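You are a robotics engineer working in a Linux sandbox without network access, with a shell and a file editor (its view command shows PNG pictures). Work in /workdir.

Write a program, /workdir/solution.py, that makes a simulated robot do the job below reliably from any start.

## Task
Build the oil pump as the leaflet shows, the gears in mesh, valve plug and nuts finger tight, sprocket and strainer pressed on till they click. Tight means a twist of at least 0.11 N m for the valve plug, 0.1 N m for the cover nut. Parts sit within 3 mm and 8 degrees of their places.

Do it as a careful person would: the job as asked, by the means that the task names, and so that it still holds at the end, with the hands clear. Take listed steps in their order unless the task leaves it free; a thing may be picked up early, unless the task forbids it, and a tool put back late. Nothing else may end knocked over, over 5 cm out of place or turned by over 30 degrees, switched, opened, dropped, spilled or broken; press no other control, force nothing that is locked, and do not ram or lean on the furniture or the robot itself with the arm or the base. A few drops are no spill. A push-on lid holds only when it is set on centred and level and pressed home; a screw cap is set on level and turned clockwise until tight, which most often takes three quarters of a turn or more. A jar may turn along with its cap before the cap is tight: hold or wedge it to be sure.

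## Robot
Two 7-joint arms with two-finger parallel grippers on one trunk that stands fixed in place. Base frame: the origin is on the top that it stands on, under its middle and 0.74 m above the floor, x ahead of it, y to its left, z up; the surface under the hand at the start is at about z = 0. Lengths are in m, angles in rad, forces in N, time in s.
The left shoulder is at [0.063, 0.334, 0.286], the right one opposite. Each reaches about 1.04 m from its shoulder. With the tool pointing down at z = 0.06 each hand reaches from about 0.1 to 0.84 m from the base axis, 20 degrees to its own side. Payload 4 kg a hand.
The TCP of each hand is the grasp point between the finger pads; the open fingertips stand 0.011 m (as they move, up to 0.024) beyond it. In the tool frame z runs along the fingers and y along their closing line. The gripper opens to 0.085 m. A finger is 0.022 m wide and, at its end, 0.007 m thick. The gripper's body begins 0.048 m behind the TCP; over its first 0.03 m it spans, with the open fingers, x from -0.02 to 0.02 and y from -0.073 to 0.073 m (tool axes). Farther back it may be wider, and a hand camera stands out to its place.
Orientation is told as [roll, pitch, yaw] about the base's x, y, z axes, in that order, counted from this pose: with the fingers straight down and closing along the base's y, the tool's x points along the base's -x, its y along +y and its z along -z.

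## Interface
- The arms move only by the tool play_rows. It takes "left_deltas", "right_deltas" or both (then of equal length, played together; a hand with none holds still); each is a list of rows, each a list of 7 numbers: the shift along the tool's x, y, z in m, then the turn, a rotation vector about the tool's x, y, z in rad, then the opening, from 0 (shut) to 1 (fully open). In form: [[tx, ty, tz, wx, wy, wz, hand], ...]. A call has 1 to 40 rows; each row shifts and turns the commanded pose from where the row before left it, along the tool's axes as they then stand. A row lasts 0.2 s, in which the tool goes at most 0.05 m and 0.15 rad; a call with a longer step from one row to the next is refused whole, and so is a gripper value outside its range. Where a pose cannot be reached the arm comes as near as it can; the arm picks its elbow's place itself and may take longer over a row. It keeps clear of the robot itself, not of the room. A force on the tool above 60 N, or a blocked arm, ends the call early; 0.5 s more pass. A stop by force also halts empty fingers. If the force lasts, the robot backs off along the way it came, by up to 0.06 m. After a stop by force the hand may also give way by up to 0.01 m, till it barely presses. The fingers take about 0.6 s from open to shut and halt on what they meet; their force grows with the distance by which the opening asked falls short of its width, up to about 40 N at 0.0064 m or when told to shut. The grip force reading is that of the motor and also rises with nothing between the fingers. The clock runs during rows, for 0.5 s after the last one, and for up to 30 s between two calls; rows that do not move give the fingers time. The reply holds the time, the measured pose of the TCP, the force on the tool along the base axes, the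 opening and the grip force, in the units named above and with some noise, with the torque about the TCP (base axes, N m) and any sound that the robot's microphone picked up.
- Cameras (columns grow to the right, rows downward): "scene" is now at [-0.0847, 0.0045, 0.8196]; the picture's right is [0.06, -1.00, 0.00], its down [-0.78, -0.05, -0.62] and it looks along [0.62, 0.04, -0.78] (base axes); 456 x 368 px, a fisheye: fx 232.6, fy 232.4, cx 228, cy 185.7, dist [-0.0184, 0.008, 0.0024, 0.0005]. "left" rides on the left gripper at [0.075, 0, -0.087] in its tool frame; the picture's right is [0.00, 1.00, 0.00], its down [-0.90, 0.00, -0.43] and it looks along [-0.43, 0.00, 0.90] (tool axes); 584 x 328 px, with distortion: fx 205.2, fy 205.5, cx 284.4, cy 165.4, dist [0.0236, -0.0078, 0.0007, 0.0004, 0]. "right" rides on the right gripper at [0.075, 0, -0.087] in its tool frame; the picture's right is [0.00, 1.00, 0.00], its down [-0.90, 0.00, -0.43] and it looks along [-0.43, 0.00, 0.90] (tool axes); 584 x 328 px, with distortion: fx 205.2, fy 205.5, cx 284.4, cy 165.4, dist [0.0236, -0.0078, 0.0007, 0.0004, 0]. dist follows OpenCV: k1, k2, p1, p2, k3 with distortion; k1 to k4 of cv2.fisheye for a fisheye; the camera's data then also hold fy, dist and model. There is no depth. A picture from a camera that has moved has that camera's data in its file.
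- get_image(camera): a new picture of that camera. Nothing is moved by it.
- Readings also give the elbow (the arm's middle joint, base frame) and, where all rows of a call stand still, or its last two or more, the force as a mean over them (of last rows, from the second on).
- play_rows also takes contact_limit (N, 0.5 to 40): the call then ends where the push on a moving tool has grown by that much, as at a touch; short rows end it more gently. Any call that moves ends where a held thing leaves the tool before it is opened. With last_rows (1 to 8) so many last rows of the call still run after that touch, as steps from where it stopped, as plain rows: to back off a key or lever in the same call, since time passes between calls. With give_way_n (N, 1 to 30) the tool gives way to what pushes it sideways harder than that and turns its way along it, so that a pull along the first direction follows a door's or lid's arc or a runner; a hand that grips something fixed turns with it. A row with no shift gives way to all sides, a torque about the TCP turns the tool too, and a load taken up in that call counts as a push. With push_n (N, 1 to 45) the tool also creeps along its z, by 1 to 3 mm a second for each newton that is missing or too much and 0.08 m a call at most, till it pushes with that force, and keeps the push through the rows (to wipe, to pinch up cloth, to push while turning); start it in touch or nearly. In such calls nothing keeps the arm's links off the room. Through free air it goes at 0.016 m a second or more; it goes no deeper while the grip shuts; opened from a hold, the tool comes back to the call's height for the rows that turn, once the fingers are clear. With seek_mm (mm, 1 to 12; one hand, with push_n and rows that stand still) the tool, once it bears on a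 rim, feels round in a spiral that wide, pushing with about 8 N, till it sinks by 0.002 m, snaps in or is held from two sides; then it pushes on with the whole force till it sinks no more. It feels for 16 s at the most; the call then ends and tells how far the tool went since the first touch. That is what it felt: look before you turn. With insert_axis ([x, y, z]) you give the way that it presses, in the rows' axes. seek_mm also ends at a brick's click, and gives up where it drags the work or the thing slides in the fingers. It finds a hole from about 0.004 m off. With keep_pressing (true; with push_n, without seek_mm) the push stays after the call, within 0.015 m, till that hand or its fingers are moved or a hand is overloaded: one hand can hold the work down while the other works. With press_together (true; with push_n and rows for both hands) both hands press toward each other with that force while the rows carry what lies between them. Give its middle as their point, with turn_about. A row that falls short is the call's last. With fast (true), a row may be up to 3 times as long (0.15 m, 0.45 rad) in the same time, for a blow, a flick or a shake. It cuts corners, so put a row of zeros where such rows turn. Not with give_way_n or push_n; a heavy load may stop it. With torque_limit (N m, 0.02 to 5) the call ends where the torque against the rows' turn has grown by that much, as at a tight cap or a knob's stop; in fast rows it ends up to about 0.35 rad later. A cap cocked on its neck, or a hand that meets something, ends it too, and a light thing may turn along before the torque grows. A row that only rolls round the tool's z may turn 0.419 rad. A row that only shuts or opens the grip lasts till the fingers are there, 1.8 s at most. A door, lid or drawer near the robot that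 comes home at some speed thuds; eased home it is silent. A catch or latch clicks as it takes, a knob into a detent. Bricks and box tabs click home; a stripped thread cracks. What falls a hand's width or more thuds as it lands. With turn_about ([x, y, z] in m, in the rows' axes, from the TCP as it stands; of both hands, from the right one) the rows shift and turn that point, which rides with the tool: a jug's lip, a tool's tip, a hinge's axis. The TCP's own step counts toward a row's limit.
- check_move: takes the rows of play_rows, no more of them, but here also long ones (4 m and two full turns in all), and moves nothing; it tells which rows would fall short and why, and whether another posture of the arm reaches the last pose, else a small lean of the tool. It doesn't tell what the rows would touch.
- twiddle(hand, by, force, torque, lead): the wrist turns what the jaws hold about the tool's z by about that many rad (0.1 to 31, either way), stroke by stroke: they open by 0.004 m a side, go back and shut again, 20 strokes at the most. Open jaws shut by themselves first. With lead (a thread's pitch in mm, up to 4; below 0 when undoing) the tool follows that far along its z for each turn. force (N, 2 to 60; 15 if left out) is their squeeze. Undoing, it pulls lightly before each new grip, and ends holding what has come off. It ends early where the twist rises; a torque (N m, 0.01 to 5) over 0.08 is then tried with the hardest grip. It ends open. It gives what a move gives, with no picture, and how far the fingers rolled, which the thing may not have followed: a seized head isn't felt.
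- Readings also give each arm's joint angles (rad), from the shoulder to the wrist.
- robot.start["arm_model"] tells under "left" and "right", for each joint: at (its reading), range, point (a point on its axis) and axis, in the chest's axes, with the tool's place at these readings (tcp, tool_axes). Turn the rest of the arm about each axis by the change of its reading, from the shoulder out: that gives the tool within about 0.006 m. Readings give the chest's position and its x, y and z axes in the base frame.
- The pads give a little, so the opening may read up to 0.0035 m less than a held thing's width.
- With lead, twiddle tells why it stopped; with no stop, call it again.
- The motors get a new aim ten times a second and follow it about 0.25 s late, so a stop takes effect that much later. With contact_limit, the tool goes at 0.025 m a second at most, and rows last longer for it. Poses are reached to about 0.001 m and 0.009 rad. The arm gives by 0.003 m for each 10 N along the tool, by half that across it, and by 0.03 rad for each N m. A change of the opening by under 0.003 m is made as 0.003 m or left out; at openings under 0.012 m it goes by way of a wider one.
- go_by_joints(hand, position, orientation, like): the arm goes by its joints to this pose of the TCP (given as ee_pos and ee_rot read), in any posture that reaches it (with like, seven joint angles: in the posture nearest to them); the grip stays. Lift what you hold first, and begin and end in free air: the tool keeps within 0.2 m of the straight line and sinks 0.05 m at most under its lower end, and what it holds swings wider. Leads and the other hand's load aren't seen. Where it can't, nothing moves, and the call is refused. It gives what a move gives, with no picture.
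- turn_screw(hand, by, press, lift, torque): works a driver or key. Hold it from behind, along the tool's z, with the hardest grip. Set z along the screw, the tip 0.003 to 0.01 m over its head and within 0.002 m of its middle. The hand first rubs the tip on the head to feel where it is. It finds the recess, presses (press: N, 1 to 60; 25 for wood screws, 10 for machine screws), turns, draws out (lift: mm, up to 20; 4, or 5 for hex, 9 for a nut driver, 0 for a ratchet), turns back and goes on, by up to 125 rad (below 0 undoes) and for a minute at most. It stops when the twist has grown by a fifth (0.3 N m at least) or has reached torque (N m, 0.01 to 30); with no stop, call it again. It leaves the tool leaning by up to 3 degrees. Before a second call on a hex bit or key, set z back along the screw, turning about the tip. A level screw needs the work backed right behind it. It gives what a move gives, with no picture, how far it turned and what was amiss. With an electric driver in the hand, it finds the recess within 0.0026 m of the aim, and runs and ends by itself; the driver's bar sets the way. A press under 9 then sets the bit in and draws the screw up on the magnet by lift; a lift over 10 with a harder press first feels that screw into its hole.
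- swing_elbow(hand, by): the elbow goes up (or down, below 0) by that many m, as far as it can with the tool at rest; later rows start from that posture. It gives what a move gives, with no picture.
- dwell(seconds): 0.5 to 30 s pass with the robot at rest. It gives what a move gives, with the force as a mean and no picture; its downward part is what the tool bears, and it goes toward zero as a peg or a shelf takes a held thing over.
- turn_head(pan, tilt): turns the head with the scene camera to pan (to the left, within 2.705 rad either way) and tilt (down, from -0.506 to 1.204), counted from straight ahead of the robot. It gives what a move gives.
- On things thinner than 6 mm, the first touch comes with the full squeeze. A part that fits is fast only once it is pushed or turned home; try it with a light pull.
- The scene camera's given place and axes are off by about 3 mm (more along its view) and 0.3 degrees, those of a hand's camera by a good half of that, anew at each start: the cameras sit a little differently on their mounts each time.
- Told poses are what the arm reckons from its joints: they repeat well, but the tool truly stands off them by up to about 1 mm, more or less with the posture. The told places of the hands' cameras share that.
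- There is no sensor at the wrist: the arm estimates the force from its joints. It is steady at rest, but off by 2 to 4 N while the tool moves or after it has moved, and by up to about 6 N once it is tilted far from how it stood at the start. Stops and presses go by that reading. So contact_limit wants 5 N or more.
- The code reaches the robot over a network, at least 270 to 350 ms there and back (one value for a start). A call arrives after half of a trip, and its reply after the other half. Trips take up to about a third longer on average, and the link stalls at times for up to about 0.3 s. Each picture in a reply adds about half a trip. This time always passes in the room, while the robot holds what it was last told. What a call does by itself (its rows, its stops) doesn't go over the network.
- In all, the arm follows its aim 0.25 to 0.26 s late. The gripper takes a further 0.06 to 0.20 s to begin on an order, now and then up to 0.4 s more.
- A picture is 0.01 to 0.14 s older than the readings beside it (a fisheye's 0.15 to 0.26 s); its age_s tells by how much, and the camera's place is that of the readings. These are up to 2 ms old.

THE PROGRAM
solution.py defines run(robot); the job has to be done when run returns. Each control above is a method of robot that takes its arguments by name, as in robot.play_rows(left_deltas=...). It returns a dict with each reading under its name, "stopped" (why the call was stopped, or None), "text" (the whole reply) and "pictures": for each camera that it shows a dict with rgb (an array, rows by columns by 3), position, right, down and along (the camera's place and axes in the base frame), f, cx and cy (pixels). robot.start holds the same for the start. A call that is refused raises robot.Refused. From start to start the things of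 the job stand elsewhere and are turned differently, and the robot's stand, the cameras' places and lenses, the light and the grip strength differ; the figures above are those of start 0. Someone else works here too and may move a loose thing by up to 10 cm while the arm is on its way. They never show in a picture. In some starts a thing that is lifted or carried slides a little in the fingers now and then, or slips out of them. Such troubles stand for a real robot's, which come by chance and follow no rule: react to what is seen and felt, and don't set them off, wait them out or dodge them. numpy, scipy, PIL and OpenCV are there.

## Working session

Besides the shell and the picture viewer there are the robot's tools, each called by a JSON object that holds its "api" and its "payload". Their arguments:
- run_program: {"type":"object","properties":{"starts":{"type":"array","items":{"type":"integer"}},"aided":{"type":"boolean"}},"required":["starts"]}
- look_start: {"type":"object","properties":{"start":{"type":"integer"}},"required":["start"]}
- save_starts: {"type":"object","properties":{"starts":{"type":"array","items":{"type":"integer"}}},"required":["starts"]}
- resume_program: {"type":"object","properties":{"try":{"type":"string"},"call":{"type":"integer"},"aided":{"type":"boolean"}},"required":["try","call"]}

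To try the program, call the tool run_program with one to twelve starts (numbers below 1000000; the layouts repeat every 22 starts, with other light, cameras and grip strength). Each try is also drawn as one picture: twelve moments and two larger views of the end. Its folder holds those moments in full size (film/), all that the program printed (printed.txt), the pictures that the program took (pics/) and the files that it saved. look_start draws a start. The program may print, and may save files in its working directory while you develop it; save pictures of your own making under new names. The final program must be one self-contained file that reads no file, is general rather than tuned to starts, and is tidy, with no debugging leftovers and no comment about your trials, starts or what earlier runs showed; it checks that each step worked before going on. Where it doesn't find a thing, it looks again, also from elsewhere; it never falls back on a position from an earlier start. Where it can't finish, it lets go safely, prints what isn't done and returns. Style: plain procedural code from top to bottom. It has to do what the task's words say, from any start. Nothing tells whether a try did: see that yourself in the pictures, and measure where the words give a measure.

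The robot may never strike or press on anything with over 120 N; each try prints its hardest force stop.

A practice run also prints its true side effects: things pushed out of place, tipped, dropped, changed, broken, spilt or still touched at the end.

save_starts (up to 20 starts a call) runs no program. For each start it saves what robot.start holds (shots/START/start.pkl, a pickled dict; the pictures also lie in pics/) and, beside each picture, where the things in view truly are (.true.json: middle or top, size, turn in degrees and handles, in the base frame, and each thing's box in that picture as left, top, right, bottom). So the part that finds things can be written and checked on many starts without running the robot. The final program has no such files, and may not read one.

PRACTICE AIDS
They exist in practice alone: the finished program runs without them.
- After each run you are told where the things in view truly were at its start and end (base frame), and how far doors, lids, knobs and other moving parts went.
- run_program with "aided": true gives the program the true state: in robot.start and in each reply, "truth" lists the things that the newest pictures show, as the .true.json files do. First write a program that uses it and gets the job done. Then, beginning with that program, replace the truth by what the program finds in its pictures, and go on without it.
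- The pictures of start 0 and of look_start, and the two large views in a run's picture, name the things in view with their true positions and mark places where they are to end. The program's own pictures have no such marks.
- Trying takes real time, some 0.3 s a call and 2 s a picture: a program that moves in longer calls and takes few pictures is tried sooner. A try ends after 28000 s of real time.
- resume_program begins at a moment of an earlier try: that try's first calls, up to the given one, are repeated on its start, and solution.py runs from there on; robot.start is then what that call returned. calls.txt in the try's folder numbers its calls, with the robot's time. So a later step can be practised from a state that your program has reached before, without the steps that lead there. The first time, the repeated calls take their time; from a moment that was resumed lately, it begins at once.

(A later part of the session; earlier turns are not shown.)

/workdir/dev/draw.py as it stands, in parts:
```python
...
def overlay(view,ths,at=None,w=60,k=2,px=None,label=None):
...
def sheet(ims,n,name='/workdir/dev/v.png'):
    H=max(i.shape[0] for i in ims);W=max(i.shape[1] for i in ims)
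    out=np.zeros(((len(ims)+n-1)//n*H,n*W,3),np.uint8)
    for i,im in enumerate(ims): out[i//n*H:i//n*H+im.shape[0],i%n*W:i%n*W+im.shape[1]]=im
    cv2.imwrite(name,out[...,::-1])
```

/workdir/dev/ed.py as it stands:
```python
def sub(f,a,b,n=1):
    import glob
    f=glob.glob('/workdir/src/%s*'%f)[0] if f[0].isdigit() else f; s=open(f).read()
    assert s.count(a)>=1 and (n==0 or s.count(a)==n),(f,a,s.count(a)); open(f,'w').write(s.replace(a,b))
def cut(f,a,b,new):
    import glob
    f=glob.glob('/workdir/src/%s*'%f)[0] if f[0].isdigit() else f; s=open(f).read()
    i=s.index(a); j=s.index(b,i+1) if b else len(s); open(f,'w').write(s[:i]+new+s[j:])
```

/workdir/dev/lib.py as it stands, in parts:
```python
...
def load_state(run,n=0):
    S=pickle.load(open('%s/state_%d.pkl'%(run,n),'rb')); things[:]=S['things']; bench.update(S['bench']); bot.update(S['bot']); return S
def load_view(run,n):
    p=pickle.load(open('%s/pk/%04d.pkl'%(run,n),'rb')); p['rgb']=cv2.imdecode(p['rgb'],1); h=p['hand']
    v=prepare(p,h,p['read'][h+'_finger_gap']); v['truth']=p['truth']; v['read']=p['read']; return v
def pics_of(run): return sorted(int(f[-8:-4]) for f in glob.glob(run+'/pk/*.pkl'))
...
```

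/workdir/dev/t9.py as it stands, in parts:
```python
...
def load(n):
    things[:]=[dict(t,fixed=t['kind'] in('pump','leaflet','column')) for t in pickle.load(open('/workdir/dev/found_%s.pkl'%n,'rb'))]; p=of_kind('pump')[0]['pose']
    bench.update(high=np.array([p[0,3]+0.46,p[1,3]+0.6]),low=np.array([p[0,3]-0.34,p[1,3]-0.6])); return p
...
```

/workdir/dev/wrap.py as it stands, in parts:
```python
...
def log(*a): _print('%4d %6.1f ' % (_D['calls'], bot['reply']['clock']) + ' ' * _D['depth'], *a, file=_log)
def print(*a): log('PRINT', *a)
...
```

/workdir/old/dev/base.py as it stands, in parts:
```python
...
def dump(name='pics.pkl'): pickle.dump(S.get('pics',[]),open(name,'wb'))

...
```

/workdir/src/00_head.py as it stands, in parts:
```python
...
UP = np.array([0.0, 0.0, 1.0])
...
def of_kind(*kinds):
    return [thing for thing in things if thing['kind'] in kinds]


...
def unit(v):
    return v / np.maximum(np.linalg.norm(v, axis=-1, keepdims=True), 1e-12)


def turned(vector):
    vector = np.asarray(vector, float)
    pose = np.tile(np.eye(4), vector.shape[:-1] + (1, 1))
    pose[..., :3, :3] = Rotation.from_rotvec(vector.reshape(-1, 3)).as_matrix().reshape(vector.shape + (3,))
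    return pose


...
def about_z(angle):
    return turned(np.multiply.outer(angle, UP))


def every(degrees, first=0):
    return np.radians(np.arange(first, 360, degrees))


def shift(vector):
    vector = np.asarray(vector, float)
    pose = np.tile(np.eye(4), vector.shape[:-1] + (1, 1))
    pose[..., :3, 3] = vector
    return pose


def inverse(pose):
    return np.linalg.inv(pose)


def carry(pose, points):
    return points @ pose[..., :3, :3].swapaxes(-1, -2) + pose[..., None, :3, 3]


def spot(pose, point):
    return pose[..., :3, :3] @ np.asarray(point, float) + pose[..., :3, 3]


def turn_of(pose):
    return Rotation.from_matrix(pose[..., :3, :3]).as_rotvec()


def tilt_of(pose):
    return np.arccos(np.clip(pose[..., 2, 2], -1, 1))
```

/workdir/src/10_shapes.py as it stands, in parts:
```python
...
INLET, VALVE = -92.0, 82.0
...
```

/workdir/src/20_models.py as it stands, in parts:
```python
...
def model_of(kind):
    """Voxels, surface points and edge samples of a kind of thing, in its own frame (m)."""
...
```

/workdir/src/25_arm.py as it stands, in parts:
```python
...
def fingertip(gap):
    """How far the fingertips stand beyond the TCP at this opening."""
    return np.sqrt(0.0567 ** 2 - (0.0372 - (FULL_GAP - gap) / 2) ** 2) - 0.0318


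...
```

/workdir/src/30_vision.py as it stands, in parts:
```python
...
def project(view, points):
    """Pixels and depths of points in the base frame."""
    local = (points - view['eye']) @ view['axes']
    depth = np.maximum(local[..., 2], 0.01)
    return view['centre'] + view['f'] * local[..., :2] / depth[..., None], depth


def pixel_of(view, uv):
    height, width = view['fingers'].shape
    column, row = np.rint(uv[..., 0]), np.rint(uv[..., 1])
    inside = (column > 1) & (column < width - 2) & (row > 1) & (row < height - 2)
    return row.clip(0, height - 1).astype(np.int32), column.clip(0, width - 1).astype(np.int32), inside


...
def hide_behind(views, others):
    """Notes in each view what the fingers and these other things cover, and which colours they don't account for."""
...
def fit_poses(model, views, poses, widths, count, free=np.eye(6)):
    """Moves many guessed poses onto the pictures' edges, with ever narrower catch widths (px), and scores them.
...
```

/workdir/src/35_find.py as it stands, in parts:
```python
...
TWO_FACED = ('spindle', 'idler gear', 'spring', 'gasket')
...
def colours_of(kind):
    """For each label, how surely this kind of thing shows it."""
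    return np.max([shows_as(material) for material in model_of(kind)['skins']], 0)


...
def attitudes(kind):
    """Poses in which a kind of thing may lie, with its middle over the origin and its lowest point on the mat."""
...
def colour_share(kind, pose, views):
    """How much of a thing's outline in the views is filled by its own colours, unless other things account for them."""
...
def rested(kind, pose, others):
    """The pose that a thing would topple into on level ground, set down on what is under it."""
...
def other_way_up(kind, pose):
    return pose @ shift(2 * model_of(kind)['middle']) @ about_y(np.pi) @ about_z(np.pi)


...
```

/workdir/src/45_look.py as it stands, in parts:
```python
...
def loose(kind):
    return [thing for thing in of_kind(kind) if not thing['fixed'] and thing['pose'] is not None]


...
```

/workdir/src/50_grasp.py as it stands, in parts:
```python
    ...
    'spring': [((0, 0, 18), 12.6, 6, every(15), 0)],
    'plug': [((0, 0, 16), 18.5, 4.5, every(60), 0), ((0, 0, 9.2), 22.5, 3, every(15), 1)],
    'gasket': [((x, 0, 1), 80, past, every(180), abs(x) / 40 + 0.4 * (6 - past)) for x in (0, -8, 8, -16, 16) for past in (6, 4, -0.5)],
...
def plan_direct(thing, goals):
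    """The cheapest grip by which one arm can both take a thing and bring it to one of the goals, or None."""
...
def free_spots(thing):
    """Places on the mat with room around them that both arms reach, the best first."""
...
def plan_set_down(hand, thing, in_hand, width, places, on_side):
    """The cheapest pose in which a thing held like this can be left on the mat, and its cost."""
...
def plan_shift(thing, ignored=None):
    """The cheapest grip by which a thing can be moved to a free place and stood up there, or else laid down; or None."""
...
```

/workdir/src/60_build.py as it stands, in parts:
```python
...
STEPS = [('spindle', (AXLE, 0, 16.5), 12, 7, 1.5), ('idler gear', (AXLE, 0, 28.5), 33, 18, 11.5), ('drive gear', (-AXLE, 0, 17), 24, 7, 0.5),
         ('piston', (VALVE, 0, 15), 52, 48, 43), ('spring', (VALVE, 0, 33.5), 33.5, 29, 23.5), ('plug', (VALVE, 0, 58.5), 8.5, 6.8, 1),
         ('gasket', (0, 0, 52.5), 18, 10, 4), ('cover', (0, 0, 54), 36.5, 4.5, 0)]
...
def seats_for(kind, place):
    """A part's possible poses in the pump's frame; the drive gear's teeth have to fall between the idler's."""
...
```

View /workdir/dev/v.png

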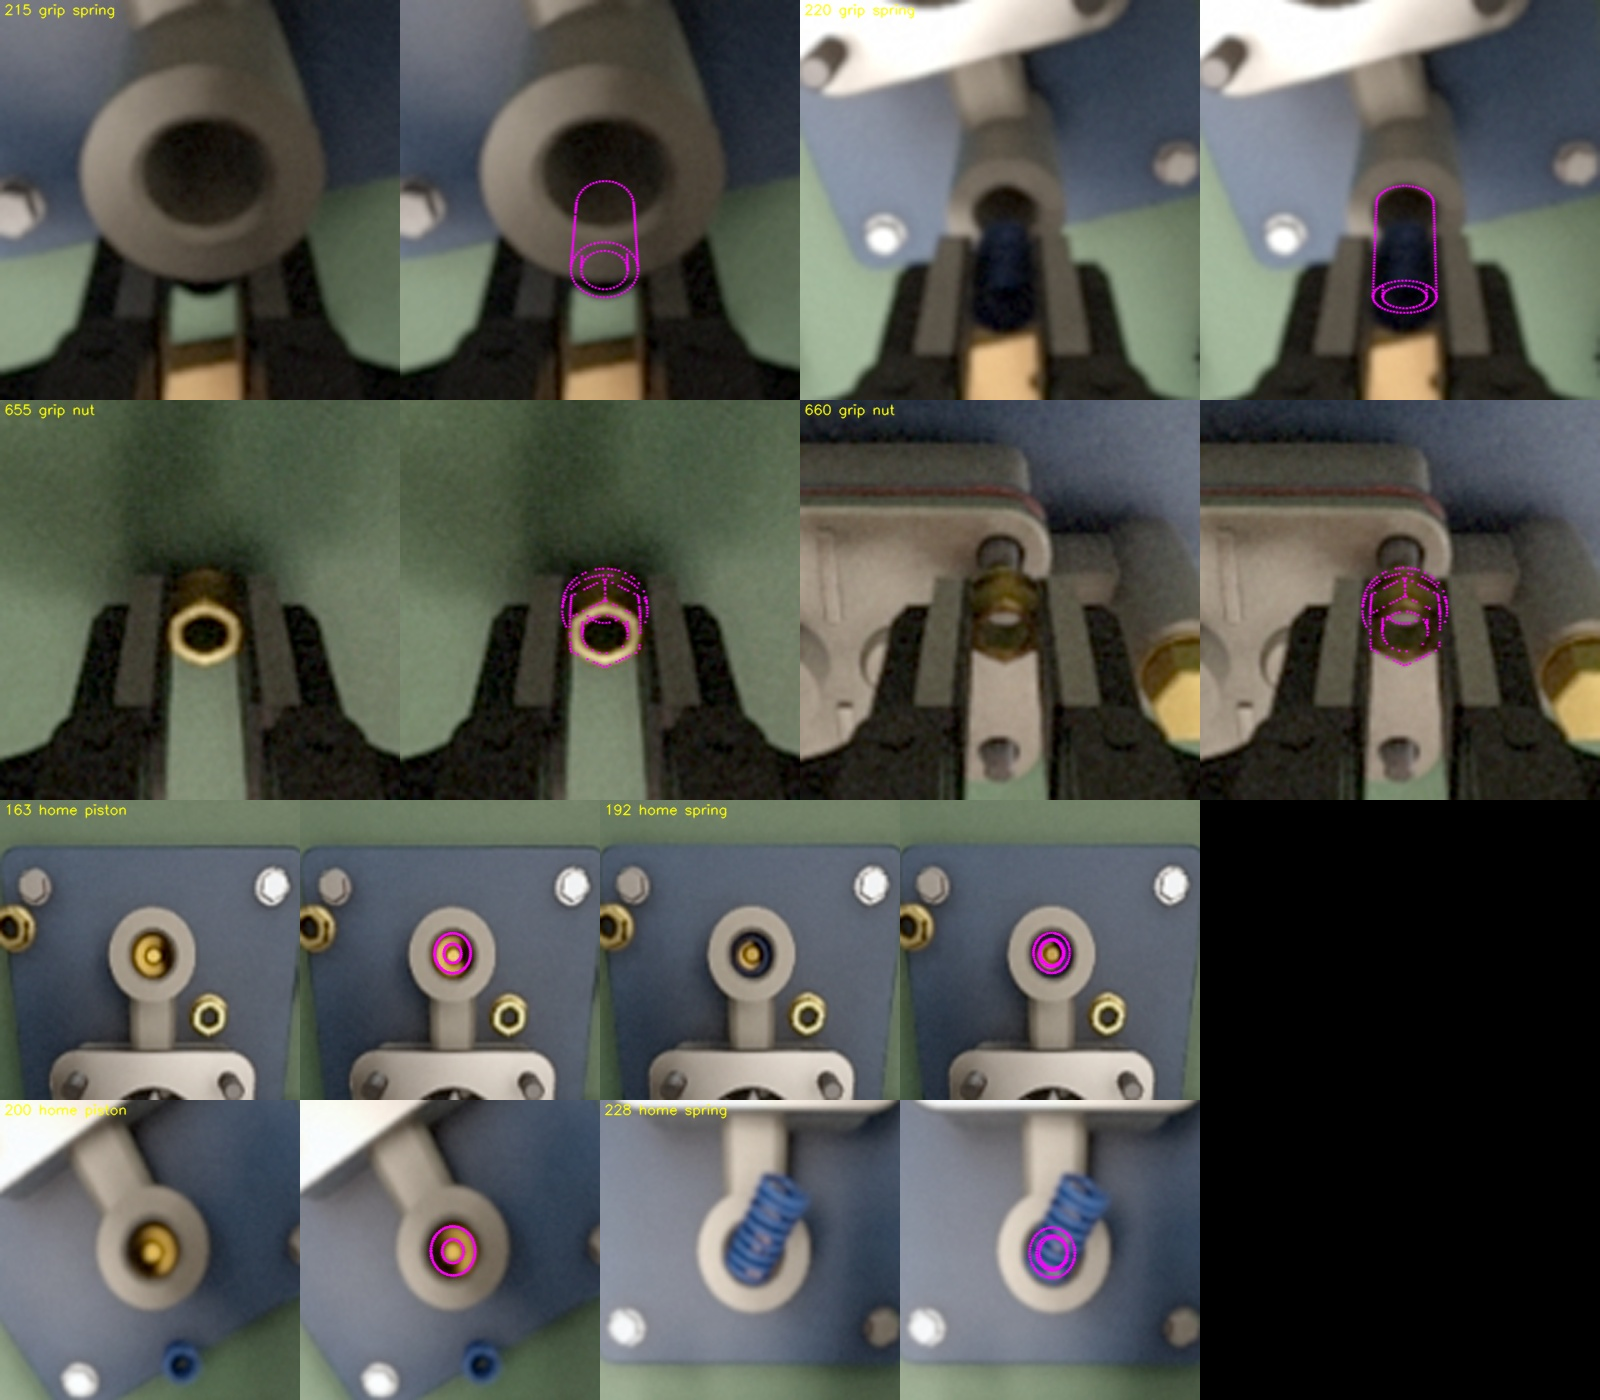

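```bash
cd /workdir; grep -c shows_in_valve runs/0{17,18,19,20,21}*/log.txt; cat > dev/t10.py <<'E'
exec(open('/workdir/dev/lib.py').read())
import re
ims=[]
for run in sorted(glob.glob('/workdir/runs/0[12][78901]_*')):
    if not glob.glob(run+'/state_0.pkl'): continue
    L=open(run+'/log.txt').read()
    for m in re.finditer(r'(\d+) +\S+ +< shows_in_valve (\w+)',L):
        load_state(run,0); n=int(m[1]); pump=of_kind('pump')[0]
        for k in [p for p in pics_of(run) if p<=n][-1:]:
            v=load_view(run,k)
            def share(r0,r1,z,kind):
                pts=np.array([[VALVE/1000+r*np.cos(a),r*np.sin(a),z] for r in np.linspace(r0,r1,3) for a in every(15)])
                row,col,_=pixel_of(v,project(v,carry(pump['pose'],pts))[0])
                return (colours_of(kind)[v['labels'][row,col]]>0).mean()
            eye=spot(inverse(pump['pose']),v['eye'])-[VALVE/1000,0,0]
            print(run[-11:],k,m[2],np.round(eye*1e3),'nub %.2f ring %.2f blue %.2f rim %.2f'%(share(0,0.002,0.039,'piston'),share(0.0047,0.006,0.05,'piston'),share(0.0047,0.006,0.055,'spring'),share(0.009,0.0125,0.067,'spring')))
            ims.append(overlay(v,[],spot(pump['pose'],[VALVE/1000,0,0.06]),25,px=150,label=run[-9:]+m[2][0]))
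sheet(ims,8)
E
python3 dev/t10.py
```

```text
runs/017_start0/log.txt:0
runs/017_start5/log.txt:0
runs/018_start0/log.txt:0
runs/018_start5/log.txt:0
runs/018_start7/log.txt:0
runs/019_start1/log.txt:0
runs/019_start3/log.txt:2
runs/019_start4/log.txt:2
runs/019_start5/log.txt:2
runs/020_start1/log.txt:0
runs/021_start1/log.txt:2
runs/021_start15/log.txt:2
runs/021_start2/log.txt:2
runs/021_start6/log.txt:2
/019_start3 186 piston [ 99.  20. 203.] nub 0.00 ring 0.00 blue 0.00 rim 0.00
/019_start3 224 spring [ 99.  17. 221.] nub 0.00 ring 0.00 blue 0.19 rim 0.00
/019_start4 178 piston [ 64. -77. 202.] nub 0.00 ring 0.00 blue 0.00 rim 0.00
/019_start4 216 spring [132.  78. 208.] nub 0.00 ring 0.00 blue 0.00 rim 0.00
/019_start5 274 piston [-79. 132. 153.] nub 0.00 ring 0.00 blue 0.00 rim 0.00
/019_start5 314 spring [ 93. -34. 220.] nub 0.00 ring 0.00 blue 0.00 rim 0.00
/021_start1 249 piston [  0.  -1. 210.] nub 1.00 ring 0.65 blue 0.00 rim 0.00
/021_start1 278 spring [  1.  -0. 210.] nub 0.92 ring 0.00 blue 0.74 rim 0.00
021_start15 163 piston [  1.  -1. 252.] nub 1.00 ring 0.76 blue 0.00 rim 0.00
021_start15 192 spring [  2.  -0. 252.] nub 1.00 ring 0.08 blue 0.12 rim 0.00
/021_start2 200 piston [  1.   1. 212.] nub 1.00 ring 0.57 blue 0.00 rim 0.00
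/021_start2 228 spring [ -1.   2. 212.] nub 0.00 ring 0.00 blue 0.94 rim 0.21
/021_start6 168 piston [  1.  -0. 209.] nub 1.00 ring 0.60 blue 0.00 rim 0.00
/021_start6 200 spring [  0.   0. 208.] nub 0.97 ring 0.00 blue 0.35 rim 0.00
```

View /workdir/dev/v.png

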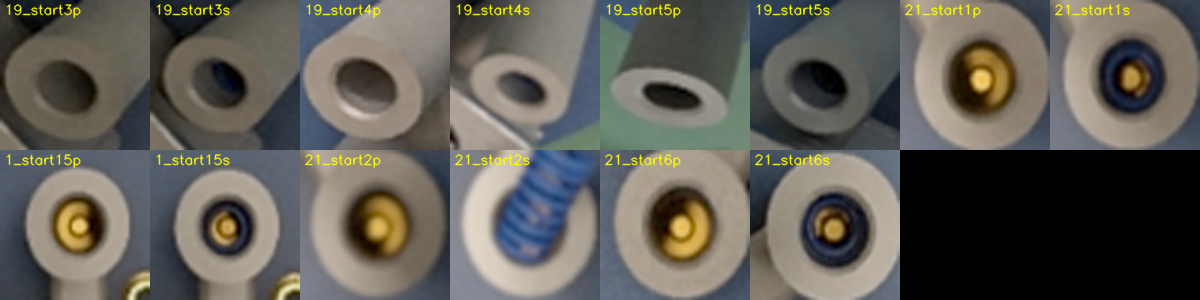

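```bash
cd /workdir; cat > dev/t11.py <<'E'
exec(open('/workdir/dev/lib.py').read())
def slide_in(thing, views):
    model, tool = model_of(thing['kind']), views[0]['tool']
    pose = tool @ thing['shown']
    across, pads = tool[:3, 1], spot(tool, (fingertip(thing['width']) - 0.005) * UP)
    fall = unit(across * across[2] - UP)
    sinks, swings = (grid.reshape(-1, 1) for grid in np.meshgrid([-0.001, 0, 0.001, 0.0025, 0.0045, 0.007, 0.01], [0, 0.1, -0.1, 0.2, -0.2, 0.35, -0.35]))
    guesses = shift(pads + sinks * fall) @ turned(swings * across) @ shift(-pads) @ pose
    free = [np.r_[fall, 0, 0, 0], np.r_[np.cross(across, spot(pose, model['middle']) - pads), across]]
    hide_behind(views, [])
    poses, scores = fit_poses(model, views, guesses, (2, 1.5, 1, 1, 0.7), 300, free)
    poses=np.r_[poses,pose[None]]; scores=np.r_[scores,fit_poses(model, views, pose[None], (0.7,), 300, [np.r_[across, 0, 0, 0]])[1]]
    moves = inverse(tool) @ poses @ inverse(thing['shown'])
    far=np.linalg.norm(carry(poses,model['bulk'])-carry(pose,model['bulk']),axis=2).mean(1)
    swung=np.linalg.norm(turn_of(moves), axis=1)
    col=np.array([colour_share(thing['kind'],p,views) for p in poses])
    return poses,scores,far,swung,col,pose
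R=[]
for run in sorted(glob.glob('/workdir/runs/021_*')):
    load_state(run,0); G=pickle.load(open(run+'/track.pkl','rb'))[1]
    L=open(run+'/log.txt').read(); import re
    calls={int(m[1]) for m in re.finditer(r'(\d+) +\S+ +< has_slid',L)}
    last=None
    for n,h,b,a in G:
        if n not in calls: last=a; continue
        v=load_view(run,n); t=dict(b,shown=last['shown'])
        tool=v['tool']; across, pads = tool[:3, 1], spot(tool, (fingertip(t['width']) - 0.005) * UP); fall = unit(across * across[2] - UP)
        for s,w in ((0,0),(0.003,0),(0.003,0.2),(0.003,-0.2),(0,0.25)):
            true=tool@t['shown']; P=shift(pads)@turned(-w*across)@shift(-pads-s*fall)@true
            poses,scores,far,swung,col,pose=slide_in(dict(t,shown=inverse(tool)@P),[v])
            B=model_of(t['kind'])['bulk']
            err=np.linalg.norm(carry(poses,B)-carry(true,B),axis=2).mean(1)
            R.append(dict(run=run[-7:],n=n,kind=t['kind'],case=(s,w),scores=scores,far=far,swung=swung,col=col,err=err))
pickle.dump(R,open('/workdir/dev/slides.pkl','wb')); print(len(R))
E
time python3 dev/t11.py; cat > dev/t12.py <<'E'
import pickle,numpy as np,collections
R=pickle.load(open('/workdir/dev/slides.pkl','rb'))
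for small in (0.0012,0.0016,0.002):
  for usecol in (0,1):
   for ratio,add in ((1.2,0.05),(1.3,0.08),(1.5,0.1)):
    C=collections.defaultdict(lambda:[0,0,0]); fp=[]
    for r in R:
        s=r['scores']*(np.minimum(1,0.2+r['col']) if usecol else 1)*(1-15*r['far']-0.4*r['swung'])
        near=r['far']<small; base=s[near].max(); k=s.argmax()
        slid=s[k]>max(ratio*base,base+add)
        C[r['case']][0 if not slid else 1 if r['err'][k]<0.0015 else 2]+=1
        if slid and r['case']==(0,0): fp.append('%s@%d %s'%(r['run'],r['n'],r['kind']))
    print(small,usecol,ratio,list(C.values()),fp)
E
python3 dev/t12.py
```

```text
350
0.0012 0 1.2 [[67, 1, 2], [7, 62, 1], [4, 64, 2], [7, 58, 5], [20, 48, 2]] ['_start1@212 piston', '_start1@508 nut', '_start1@510 nut']
0.0012 0 1.3 [[68, 0, 2], [11, 58, 1], [8, 61, 1], [8, 57, 5], [27, 42, 1]] ['_start1@508 nut', '_start1@510 nut']
0.0012 0 1.5 [[69, 0, 1], [19, 50, 1], [11, 59, 0], [13, 53, 4], [32, 37, 1]] ['_start1@510 nut']
0.0012 1 1.2 [[67, 1, 2], [8, 61, 1], [5, 63, 2], [7, 60, 3], [24, 44, 2]] ['_start1@212 piston', '_start1@508 nut', '_start1@510 nut']
0.0012 1 1.3 [[69, 0, 1], [11, 58, 1], [10, 59, 1], [11, 58, 1], [32, 37, 1]] ['_start1@510 nut']
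0.0012 1 1.5 [[70, 0, 0], [20, 50, 0], [13, 57, 0], [16, 53, 1], [34, 35, 1]] []
0.0016 0 1.2 [[68, 0, 2], [9, 60, 1], [8, 61, 1], [11, 55, 4], [39, 30, 1]] ['_start1@508 nut', '_start1@510 nut']
0.0016 0 1.3 [[68, 0, 2], [13, 56, 1], [14, 56, 0], [12, 54, 4], [43, 27, 0]] ['_start1@508 nut', '_start1@510 nut']
0.0016 0 1.5 [[69, 0, 1], [21, 48, 1], [18, 52, 0], [16, 50, 4], [49, 21, 0]] ['_start1@510 nut']
0.0016 1 1.2 [[68, 0, 2], [10, 59, 1], [8, 61, 1], [10, 57, 3], [41, 28, 1]] ['_start1@508 nut', '_start1@510 nut']
0.0016 1 1.3 [[69, 0, 1], [14, 55, 1], [16, 54, 0], [17, 52, 1], [46, 23, 1]] ['_start1@510 nut']
0.0016 1 1.5 [[70, 0, 0], [26, 44, 0], [19, 51, 0], [24, 45, 1], [49, 20, 1]] []
0.002 0 1.2 [[70, 0, 0], [13, 57, 0], [12, 57, 1], [15, 53, 2], [48, 22, 0]] []
0.002 0 1.3 [[70, 0, 0], [18, 52, 0], [16, 54, 0], [17, 51, 2], [51, 19, 0]] []
0.002 0 1.5 [[70, 0, 0], [27, 43, 0], [25, 45, 0], [22, 47, 1], [56, 14, 0]] []
0.002 1 1.2 [[70, 0, 0], [13, 57, 0], [11, 58, 1], [13, 55, 2], [49, 20, 1]] []
0.002 1 1.3 [[70, 0, 0], [19, 51, 0], [18, 52, 0], [23, 47, 0], [52, 17, 1]] []
0.002 1 1.5 [[70, 0, 0], [32, 38, 0], [28, 42, 0], [29, 41, 0], [55, 14, 1]] []
real	0m16.439s
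user	0m16.205s
sys	0m0.468s
```

```bash
cd /workdir; cat > dev/t12.py <<'E'
exec(open('/workdir/dev/lib.py').read())
import collections
R=pickle.load(open('/workdir/dev/slides.pkl','rb'))
for arc in (0.005,0.006,0.008):
   for ratio,add in ((1.15,0.04),(1.25,0.06)):
    C=collections.defaultdict(lambda:[0,0,0]); fp=[]; M=collections.Counter()
    for r in R:
        s=r['scores']*(1-15*r['far']-0.4*r['swung'])
        near=(r['far']<0.002)&(r['swung']*model_of(r['kind'])['size']<arc); base=s[near].max(); k=s.argmax()
        slid=s[k]>max(ratio*base,base+add)
        C[r['case']][0 if not slid else 1 if r['err'][k]<0.0015 else 2]+=1
        if not slid and r['case']!=(0,0): M[r['kind']]+=1
        if slid and r['case']==(0,0): fp.append('%s@%d %s'%(r['run'],r['n'],r['kind']))
    print(arc,ratio,list(C.values()),fp,dict(M))
print(collections.Counter(r['kind'] for r in R if r['case']!=(0,0)))
E
python3 dev/t12.py; awk '$1>=140 && $1<=170' runs/021_start2/log.txt | cut -c1-200 | grep -E "near|grasp|PRINT|gap 1|plan_|missing";  awk '$1>=165 && $1<=200' runs/021_start1/log.txt | cut -c1-200 | grep -E "near|grasp|PRINT|gap 1|gap [0-9]\.|plan_|missing"; ls runs/021_start1/ov/01[6-9]* runs/021_start2/ov/01[4-7]*
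```

```text
0.005 1.15 [[69, 1, 0], [11, 59, 0], [10, 58, 2], [9, 57, 4], [32, 37, 1]] ['_start1@687 strainer'] {'drive gear': 3, 'piston': 6, 'spring': 9, 'nut': 37, 'sprocket': 1, 'plug': 4, 'spindle': 2}
0.005 1.25 [[69, 1, 0], [12, 58, 0], [11, 57, 2], [14, 53, 3], [37, 32, 1]] ['_start1@687 strainer'] {'drive gear': 4, 'piston': 7, 'spring': 11, 'nut': 40, 'sprocket': 2, 'strainer': 1, 'plug': 7, 'spindle': 2}
0.006 1.15 [[70, 0, 0], [12, 58, 0], [10, 58, 2], [10, 57, 3], [35, 35, 0]] [] {'drive gear': 3, 'piston': 7, 'spring': 11, 'nut': 37, 'sprocket': 1, 'plug': 6, 'spindle': 2}
0.006 1.25 [[70, 0, 0], [13, 57, 0], [11, 57, 2], [14, 53, 3], [38, 32, 0]] [] {'drive gear': 4, 'piston': 8, 'spring': 12, 'nut': 40, 'sprocket': 2, 'strainer': 1, 'plug': 7, 'spindle': 2}
0.008 1.15 [[70, 0, 0], [12, 58, 0], [10, 58, 2], [10, 57, 3], [42, 28, 0]] [] {'drive gear': 3, 'piston': 9, 'spring': 11, 'plug': 7, 'nut': 40, 'sprocket': 2, 'spindle': 2}
0.008 1.25 [[70, 0, 0], [13, 57, 0], [11, 57, 2], [14, 53, 3], [44, 26, 0]] [] {'drive gear': 4, 'piston': 10, 'spring': 12, 'plug': 9, 'nut': 42, 'sprocket': 2, 'strainer': 1, 'spindle': 2}
Counter({'nut': 120, 'plug': 48, 'piston': 24, 'spindle': 16, 'idler gear': 16, 'drive gear': 16, 'spring': 16, 'gasket': 8, 'cover': 8, 'sprocket': 4, 'strainer': 4})
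 141  304.6  PRINT The drive gear is in place.
 141  304.6    < plan_direct piston(64.8 174.5 -1.2 t0.0 y3.7) s0.77 <24> = plan[right c2.20 w13.8 gap27.8 (8.3 2.1 35.2 t157.1 y-165.9)] [3.0s]
 149  324.5        near pump(186.6 137.4 -0.5 t0.0 y-90.1) s0.41 
 149  324.5        near piston(65.3 174.4 -1.2 t0.0 y-3.0) s0.78  true-est [0.7 0.6 0.7] tilt 0/0
 149  324.5        missing []
 149  324.5    < plan_direct piston(65.3 174.4 -1.2 t0.0 y-3.0) s0.78 <24> = plan[right c2.05 w13.8 gap27.8 (8.0 2.9 35.2 t157.1 y-159.9)] [2.7s]
 149  324.5    > grasp piston(65.3 174.4 -1.2 t0.0 y-3.0) s0.78 plan[right c2.05 w13.8 gap27.8 (8.0 2.9 35.2 t157.1 y-159.9)] <3>
 157  342.6  PRINT Trying again: the fingers didn't close on the piston as planned.
 158  343.8    < plan_direct piston(65.3 174.4 -1.2 t0.0 y-3.0) s0.78 <24> = plan[right c2.10 w13.8 gap27.8 (7.7 -3.6 35.2 t157.1 y-204.9)] [2.7s]
 167  358.4        near pump(186.6 137.4 -0.5 t0.0 y-90.1) s0.41 
 167  358.4        missing []
 167  358.4  PRINT Trying again: the piston isn't where it was.
 167  358.4    < plan_direct piston(83.2 250.5 -1.2 t0.0 y35.2) s0.73 <24> = plan[left c3.03 w13.8 gap27.8 (-5.0 -11.3 35.6 t145.6 y66.1)] [3.9s]
 172  374.2        near piston(441.1 -121.3 7.4 t82.4 y2.0) s0.27  true-est [ 1.1 -0.7 -2.1] tilt 90/82
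 172  374.2        missing []
 172  374.2    < plan_direct piston(441.1 -121.3 7.4 t82.4 y2.0) s0.27 <24> = plan[left c3.12 w13.8 gap27.8 (13.8 -2.8 35.3 t157.1 y-191.4)] [0.2s]
 172  374.2    > grasp piston(441.1 -121.3 7.4 t82.4 y2.0) s0.27 plan[left c3.12 w13.8 gap27.8 (13.8 -2.8 35.3 t157.1 y-191.4)] <3>
 180  401.7       . play_r l 2r [ 0. -0.  0.]  (409.4 -113.6 23.6 t122.1 y-193.7) gap 0.0 F [ 1.5  3.7 -2. ]  
 181  403.4  PRINT Trying again: the fingers didn't close on the piston as planned.
 182  404.7    < plan_direct piston(440.9 -121.6 4.5 t81.0 y-1.7) s0.27 <24> = plan[right c3.07 w13.8 gap27.8 (15.3 -3.2 32.7 t157.1 y-191.9)] [0.1s]
 191  427.3        missing []
 191  427.3  PRINT Trying again: the piston isn't where it was.
 191  427.3    < plan_direct piston(362.9 -167.2 7.0 t90.0 y-7.3) s0.53 <24> = None [0.1s]
 199  438.9        near piston(363.1 -166.2 7.3 t90.5 y37.9) s0.44  true-est [-1.   0.5 -0.2] tilt 90/91
 199  438.9        missing []
 199  438.9    < plan_direct piston(363.1 -166.2 7.3 t90.5 y37.9) s0.44 <24> = None [0.0s]
 199  438.9     < plan_shift piston(363.1 -166.2 7.3 t90.5 y37.9) s0.44 = plan[left c4.86 w13.8 gap27.8 (20.0 -8.4 24.3 t122.7 y-22.7)] [0.2s]
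 199  438.9     > grasp piston(363.1 -166.2 7.3 t90.5 y37.9) s0.44 plan[left c4.86 w13.8 gap27.8 (20.0 -8.4 24.3 t122.7 y-22.7)] <3>
runs/021_start1/ov/0172_inspect.jpg
runs/021_start1/ov/0191_inspect.jpg
runs/021_start1/ov/0199_inspect.jpg
runs/021_start2/ov/0141_home_drive_gear.jpg
runs/021_start2/ov/0149_inspect.jpg
runs/021_start2/ov/0167_inspect.jpg
runs/021_start2/ov/0177_inspect.jpg
```

```bash
cd /workdir; cat > dev/t13.py <<'E'
exec(open('/workdir/dev/lib.py').read())
ims=[]
for run,a,b,p in (('runs/021_start2',149,158,[0.0653,0.1744,0.01]),('runs/021_start1',172,182,[0.43,-0.121,0.007])):
    load_state(run,0)
    for k in [n for n in pics_of(run) if a<=n<=b]:
        v=load_view(run,k); print(run,k,[(t['centre']) for t in v['truth'] if 'piston' in t['name']])
        ims.append(overlay(v,[],p,100,px=350,label=str(k)))
sheet(ims,4)
E
python3 dev/t13.py; awk '$1>=149 && $1<=158' runs/021_start2/log.txt | cut -c1-170 | grep "\. "
```

```text
runs/021_start2 149 [[0.066, 0.175, 0.012]]
runs/021_start2 153 [[0.066, 0.175, 0.012]]
runs/021_start1 172 [[0.43, -0.12, 0.007]]
runs/021_start1 177 [[0.43, -0.12, 0.007]]
 149  324.5        . picture right
 150  330.0       . play_r r 2r [-0.  0. -0.]  (148.1 168.9 143.1 t151.3 y-119.9) gap 27.6 F [ 0.3  2.2 -0.7]  
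 151  332.8       . go_by_ r   (90.1 182.1 128.7 t157.0 y-162.8) gap 27.6 F [0.8 2.6 0. ]  
 152  335.7       . play_r r 3r [20.7  0.  49.1] {'contact_limit': 10} (90.0 181.9 74.7 t157.0 y-162.7) gap 27.6 F [-0.8  1.5 -0.3]  
 153  335.7       . picture right
 154  337.4       . play_r r 1r [ 0.  0. 15.]  (84.5 179.8 61.2 t157.0 y-162.7) gap 27.6 F [ 1.7  0.8 -0.3]  
 155  339.6       . play_r r 2r [ 0.  0. 30.] {'contact_limit': 7} (73.5 177.1 34.0 t157.0 y-162.7) gap 27.6 F [ 0.7 -0.7 -0.6]  
 156  341.2       . play_r r 2r [0. 0. 0.]  (73.8 177.1 33.9 t157.0 y-162.8) gap 0.0 F [ 0.7 -0.7 -0.7]  
 157  342.6       . play_r r 2r [0. 0. 0.]  (73.8 177.1 33.9 t157.0 y-162.8) gap 27.9 F [ 0.5 -0.7 -0.6]  
 158  343.8    . play_r r 2r [  0.   0. -30.]  (84.5 180.0 61.3 t157.1 y-162.8) gap 27.9 F [-1.3  2.5 -0.8]  
```

View /workdir/dev/v.png

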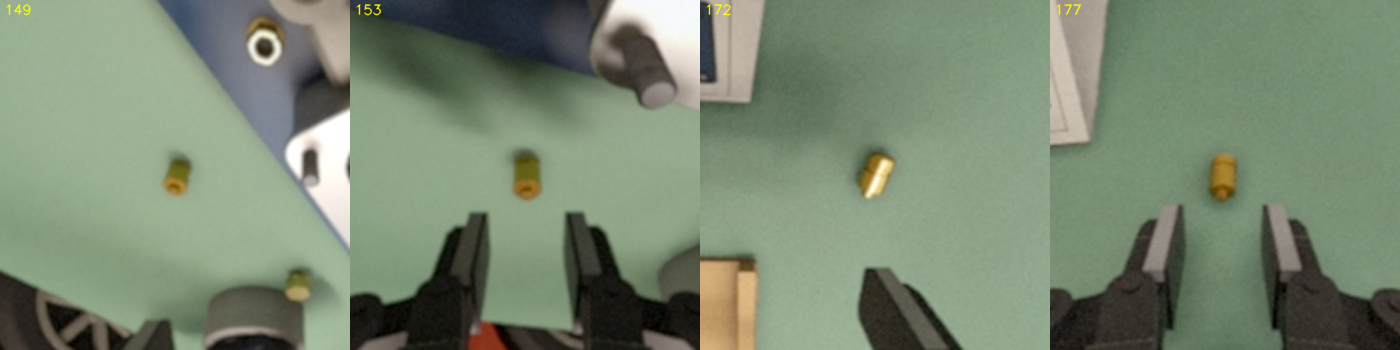

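```bash
cd /workdir; awk '$1>=301' runs/021_start2/log.txt | cut -c1-210 | grep -E "near plug|plan_shift|let_go|in_hand" | head -40; sed -n 1,60p dev/t9.py
```

```text
 311  669.8        near plug(91.3 94.3 12.9 t99.2 y87.1) s0.50  true-est [-0.5  0.4 -0.1] tilt 100/99
 311  669.8     < plan_shift plug(91.3 94.3 12.9 t99.2 y87.1) s0.50 = plan[right c5.69 w22.5 gap36.5 (0.3 -19.6 0.2 t65.4 y90.9)] [0.8s]
 320  691.6          in_hand (7.7 -0.0 17.9 t65.6 y-90.9) -> (7.7 0.0 17.9 t65.6 y-90.9) shown (7.6 0.1 17.8 t65.6 y-90.9) []  true-est [-0.2  0.  -0.1] tilt 100/97
 323  695.3          in_hand (7.7 0.0 17.9 t65.6 y-90.9) -> (7.7 0.0 17.9 t65.6 y-90.9) shown (7.6 0.1 17.8 t65.6 y-90.9) [0.3453 0.4398 0.0012 0.1037]  true-est [-0.1  0.3  0. ] tilt 100/97
 326  706.7      > let_go right plug(91.2 94.3 12.3 t96.9 y87.5) s0.50
 328  709.6      < let_go = None [0.0s]
 338  724.4        near plug(338.0 -324.2 12.7 t98.4 y21.3) s0.53  true-est [ 0.8  0.1 -0.1] tilt 100/98
 338  724.4     < plan_shift plug(338.0 -324.2 12.7 t98.4 y21.3) s0.53 = plan[left c4.48 w22.5 gap36.5 (-0.3 -20.5 16.0 t108.4 y89.2)] [0.8s]
 349  748.2          in_hand (8.5 -0.0 24.8 t108.5 y-89.2) -> (8.3 0.1 24.6 t108.5 y-89.2) shown (8.1 0.3 24.5 t108.5 y-89.2) []  true-est [1.  0.9 0. ] tilt 100/97
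 352  751.8          in_hand (8.3 0.1 24.6 t108.5 y-89.2) -> (8.3 0.1 24.6 t108.5 y-89.2) shown (8.1 0.3 24.5 t108.5 y-89.2) [0.4559 0.4502 0.     0.0035]  true-est [ 1.6  0.4 -0.1] tilt 100/97
 354  758.1      > let_go left plug(337.9 -324.1 12.4 t97.3 y21.9) s0.53
 356  760.8      < let_go = None [0.0s]
 365  772.4        near plug(337.6 -323.6 12.7 t98.9 y19.8) s0.53  true-est [ 1.   0.4 -0. ] tilt 100/99
 365  772.4     < plan_shift plug(337.6 -323.6 12.7 t98.9 y19.8) s0.53 = plan[left c4.71 w22.5 gap36.5 (-0.0 -20.5 16.0 t108.4 y89.9)] [0.8s]
 374  789.7          in_hand (8.8 0.0 24.3 t108.3 y-89.9) -> (8.7 0.1 24.2 t108.3 y-89.9) shown (8.6 0.3 24.1 t108.3 y-89.9) []  true-est [ 1.4  0.4 -0.5] tilt 100/97
 377  793.4          in_hand (8.7 0.1 24.2 t108.3 y-89.9) -> (8.7 0.1 24.2 t108.3 y-89.9) shown (8.6 0.3 24.1 t108.3 y-89.9) [0.445  0.4439 0.0001 0.0093]  true-est [ 1.1  0.5 -0.4] tilt 100/97
 379  799.7      > let_go left plug(337.7 -323.5 12.8 t97.1 y20.3) s0.53
 381  802.4      < let_go = None [0.0s]
 390  813.8        near plug(337.3 -324.4 13.1 t99.6 y-39.3) s0.54  true-est [ 1.2  1.2 -0.3] tilt 100/100
 390  813.8     < plan_shift plug(337.3 -324.4 13.1 t99.6 y-39.3) s0.54 = plan[left c4.70 w22.5 gap36.5 (17.5 -10.7 16.0 t108.4 y148.4)] [0.8s]
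 399  831.0          in_hand (9.0 0.0 24.4 t108.6 y-148.4) -> (8.8 0.1 24.3 t108.6 y-148.4) shown (8.5 0.2 24.1 t108.6 y-148.4) []  true-est [ 0.7  1.2 -0.5] tilt 100/97
 402  834.8          in_hand (8.8 0.1 24.3 t108.6 y-148.4) -> (8.8 0.1 24.3 t108.6 y-148.4) shown (8.5 0.2 24.1 t108.6 y-148.4) [0.4284 0.4096 0.0002 0.004 ]  true-est [ 1.4  0.1 -0.4] tilt 100/97
 404  841.0      > let_go left plug(337.3 -324.3 13.0 t97.3 y-38.9) s0.54
 406  843.7      < let_go = None [0.0s]
 415  855.4        near plug(338.0 -323.4 12.7 t98.4 y19.9) s0.51  true-est [ 1.5  0.2 -0.1] tilt 100/98
 415  855.4     < plan_shift plug(338.0 -323.4 12.7 t98.4 y19.9) s0.51 = plan[left c4.69 w22.5 gap36.5 (-0.4 -20.5 16.0 t108.4 y89.0)] [0.7s]
 424  872.5          in_hand (8.3 -0.0 24.2 t108.5 y-89.0) -> (8.2 0.1 24.1 t108.5 y-89.0) shown (7.9 0.3 23.9 t108.5 y-89.0) []  true-est [ 1.   0.4 -0.8] tilt 99/96
 427  876.1          in_hand (8.2 0.1 24.1 t108.5 y-89.0) -> (8.2 0.1 24.1 t108.5 y-89.0) shown (7.9 0.3 23.9 t108.5 y-89.0) [0.4282 0.434  0.0003 0.0194]  true-est [ 0.9  0.8 -0.3] tilt 99/96
 429  882.4      > let_go left plug(338.0 -323.5 12.9 t95.6 y19.7) s0.51
 431  885.0      < let_go = None [0.0s]
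 440  896.7        near plug(337.5 -324.7 12.7 t98.8 y19.2) s0.52  true-est [ 0.8  0.5 -0.1] tilt 100/99
 440  896.7     < plan_shift plug(337.5 -324.7 12.7 t98.8 y19.2) s0.52 = plan[left c4.69 w22.5 gap36.5 (-0.3 -20.5 16.0 t108.4 y89.0)] [0.8s]
 449  913.5          in_hand (8.7 -0.0 24.3 t108.4 y-89.0) -> (8.6 0.0 24.2 t108.4 y-89.0) shown (8.3 0.2 23.9 t108.4 y-89.0) []  true-est [ 1.   0.5 -0.8] tilt 99/96
 452  917.0          in_hand (8.6 0.0 24.2 t108.4 y-89.0) -> (8.6 0.0 24.2 t108.4 y-89.0) shown (8.3 0.2 23.9 t108.4 y-89.0) [0.4235 0.4185 0.0004 0.0026]  true-est [ 0.6  0.3 -0.3] tilt 99/96
 454  923.3      > let_go left plug(337.6 -324.7 13.2 t96.3 y19.1) s0.52
 456  925.9      < let_go = None [0.0s]
 465  937.7        near plug(337.6 -324.6 12.7 t98.8 y17.6) s0.44  true-est [ 0.7  1.3 -0. ] tilt 100/99
 465  937.7     < plan_shift plug(337.6 -324.6 12.7 t98.8 y17.6) s0.44 = plan[left c4.72 w22.5 gap36.5 (0.2 -20.5 16.0 t108.4 y90.6)] [0.8s]
 474  954.7          in_hand (8.5 -0.0 24.2 t108.4 y-90.6) -> (8.5 0.0 24.2 t108.4 y-90.6) shown (8.1 0.2 23.9 t108.4 y-90.6) []  true-est [ 0.7  1.4 -0.5] tilt 100/94
 477  958.3          in_hand (8.5 0.0 24.2 t108.4 y-90.6) -> (8.5 0.0 24.2 t108.4 y-90.6) shown (8.1 0.2 23.9 t108.4 y-90.6) [0.323  0.3918 0.0005 0.0302]  true-est [ 0.7  1.1 -0.7] tilt 100/95
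exec(open('/workdir/dev/lib.py').read())
bot.update(parked={h:True for h in HANDS},held={h:None for h in HANDS},failures={h:[] for h in HANDS})
def load(n):
    things[:]=[dict(t,fixed=t['kind'] in('pump','leaflet','column')) for t in pickle.load(open('/workdir/dev/found_%s.pkl'%n,'rb'))]; p=of_kind('pump')[0]['pose']
    bench.update(high=np.array([p[0,3]+0.46,p[1,3]+0.6]),low=np.array([p[0,3]-0.34,p[1,3]-0.6])); return p
def show(pl,th): return pl and '%s c%.1f w%d lean%d tool%d'%(pl['hand'][0],pl['cost'],pl['width']*1e3,180-np.degrees(tilt_of(pl['grip'])),180-np.degrees(tilt_of(th['pose']@pl['grip'])))
def topview(name):
    im=np.full((800,1200,3),255,np.uint8)
    for k,t in enumerate(others_than()):
        P=carry(t['pose'],model_of(t['kind'])['hull']); P=P[P[:,2]<0.1]; c=tuple(int(x) for x in np.random.default_rng(k).integers(0,200,3))
        uv=np.c_[bench['high'][1]-P[:,1],bench['high'][0]-P[:,0]]*1e3
        for u,v in uv: cv2.circle(im,(int(u),int(v)),1,c,-1)
        if t['kind'] not in ('pump','leaflet'): cv2.putText(im,t['kind'][:6],tuple(int(x) for x in uv.mean(0)+[8,-12]),0,0.45,(0,0,255),1,cv2.LINE_AA)
    return im[200:]
if __name__=='__main__':
    p=load(1)
    for kind,place,e,en,stop in STEPS:
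        if kind in ('nut',) and place[0]>0 or kind=='nut' and place[1]>0: continue
        th=loose(kind)[0]; keep=th['pose']; A=attitudes(kind); out=[]
        goals=shift(stop/1e3*UP)@p@seats_for(kind,place); spots=free_spots(th); seen=[]
        for a in A[::max(1,len(A)//150)]:
            q=rested(kind,shift(spots[0])@a,[]); t=round(np.degrees(tilt_of(q))/4)*4
            if seen.count(t)>=(1 if t in (0,180) else 3): continue
            seen.append(t); th['pose']=q
            out.append('T%d: %s / %s'%(t,show(plan_direct(th,goals),th),show(plan_shift(th),th)))
        print(kind,'\n   '.join(out)); th.update(pose=goals[0],fixed=True)
```

```bash
cd /workdir; cat > /tmp/e.py <<'E'
exec(open('/workdir/dev/ed.py').read())
sub('50',"""((0, 0, 9.2), 22.5, 3, every(15), 1)],""","""((0, 0, 17.5), 20, 3, every(15), 0.6), ((0, 0, 9.2), 22.5, 3, every(15), 1)],""")
E
python3 /tmp/e.py; cat > dev/t14.py <<'E'
import sys; sys.argv=sys.argv
__name__='x'; exec(open('/workdir/dev/t9.py').read())
p=load(int(sys.argv[1])); rng=np.random.default_rng(int(sys.argv[1]))
for kind,place,e,en,stop in STEPS:
    th=loose(kind)[0]; goals=shift(stop/1e3*UP)@p@seats_for(kind,place)
    if (len(sys.argv)<3 or kind in sys.argv[2:]) and (kind!='nut' or len(loose('nut'))==4):
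        A=attitudes(kind); out=[]; spots=free_spots(th); seen=[]
        for a in A[rng.permutation(len(A))][:60]:
            q=rested(kind,shift(spots[rng.integers(2)])@a@about_z(rng.random()*6),[]); t=round(np.degrees(tilt_of(q))/6)*6
            if seen.count(t)>=(1 if t in (0,180) else 4): continue
            seen.append(t); th['pose']=other_way_up(kind,q) if kind in TWO_FACED and q[2,2]<0 else q; s='T%d'%t
            for i in range(5):
                pl=plan_direct(th,goals)
                if pl: s+=' D%.1f'%pl['cost']; break
                pl=plan_shift(th)
                if not pl: s+=' NONE'; break
                P=free_spots(th); pose=next(x for x in (plan_set_down(pl['hand'],th,inverse(pl['grip']),pl['width'],P,o)[0] for o in (False,True)) if x is not None)
                s+=' w%d>%d(%.0f)'%(pl['width']*1e3,np.degrees(tilt_of(pose)),carry(pose,model_of(kind)['hull'])[:,2].min()*1e3); th['pose']=rested(kind,pose,[])
            else: s+=' LOOP'
            out.append(s)
        print(kind,' | '.join(sorted(out)),flush=True)
    th.update(pose=goals[0],fixed=True)
E
time python3 dev/t14.py 2
```

```text
spindle T0 D1.1 | T90 w11>0(0) D1.1 | T90 w11>0(0) D1.1 | T90 w11>0(0) D1.2 | T90 w11>0(0) D1.2
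idler gear T0 D1.1 | T90 w35>0(0) D1.0 | T90 w35>0(0) D1.0 | T90 w35>0(0) D1.0 | T90 w35>0(0) D1.0
drive gear T0 D1.5 | T108 D3.7 | T108 D4.4 | T108 D4.6 | T180 w11>90(0) D1.7 | T42 D1.7 | T42 D1.9 | T42 D2.0 | T90 D2.2 | T90 D3.7 | T90 D3.8 | T90 D4.2 | T96 D6.3 | T96 w11>0(0) D1.1
piston T0 D0.8 | T90 w13>90(0) D4.1 | T90 w13>90(0) D4.3 | T90 w13>90(0) D4.3 | T90 w13>90(0) w13>0(0) D0.8
spring T0 w12>0(0) w12>0(0) w12>0(0) w12>0(0) w12>0(0) LOOP | T90 w12>0(0) w12>0(0) w12>0(0) w12>0(0) w12>0(0) LOOP | T90 w12>90(0) w12>0(0) w12>0(0) w12>0(0) w12>0(0) LOOP | T90 w12>90(0) w12>0(0) w12>0(0) w12>0(0) w12>0(0) LOOP | T90 w12>90(0) w12>0(0) w12>0(0) w12>0(0) w12>0(0) LOOP
plug T0 D1.2 | T102 w20>0(1) D1.3 | T102 w20>89(0) w20>0(0) D1.2 | T102 w20>90(0) w20>0(0) D1.2 | T60 w18>0(0) D1.2 | T60 w18>0(0) D1.2 | T60 w20>0(0) D1.2 | T60 w20>0(0) D1.2 | T90 w18>0(0) D1.2 | T90 w18>90(-0) w18>0(0) D1.2 | T90 w18>90(-0) w18>0(0) D1.2 | T96 w18>90(0) w18>0(0) D1.2 | T96 w18>90(0) w18>0(0) D1.2 | T96 w18>90(0) w18>0(0) D1.2 | T96 w20>90(0) w20>0(0) D1.2
gasket T0 D4.3
cover T0 D2.0 | T180 w79>89(0) D1.9
nut T0 D2.0 | T102 w14>28(2) D2.0 | T102 w14>28(2) D2.1 | T102 w14>28(2) D2.1 | T102 w14>28(3) D2.0 | T180 w17>90(6) w13>14(4) D2.0 | T96 w13>28(3) D2.1 | T96 w14>28(2) D2.1 | T96 w14>28(2) D2.1 | T96 w14>28(2) D2.1
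sprocket T0 D1.0 | T180 w49>89(0) D1.0
strainer T0 D1.1 | T180 w17>71(0) D1.3 | T72 D1.3 | T72 D1.6 | T72 D1.6 | T72 D1.8
real	1m48.562s
user	1m48.785s
sys	0m0.072s
```

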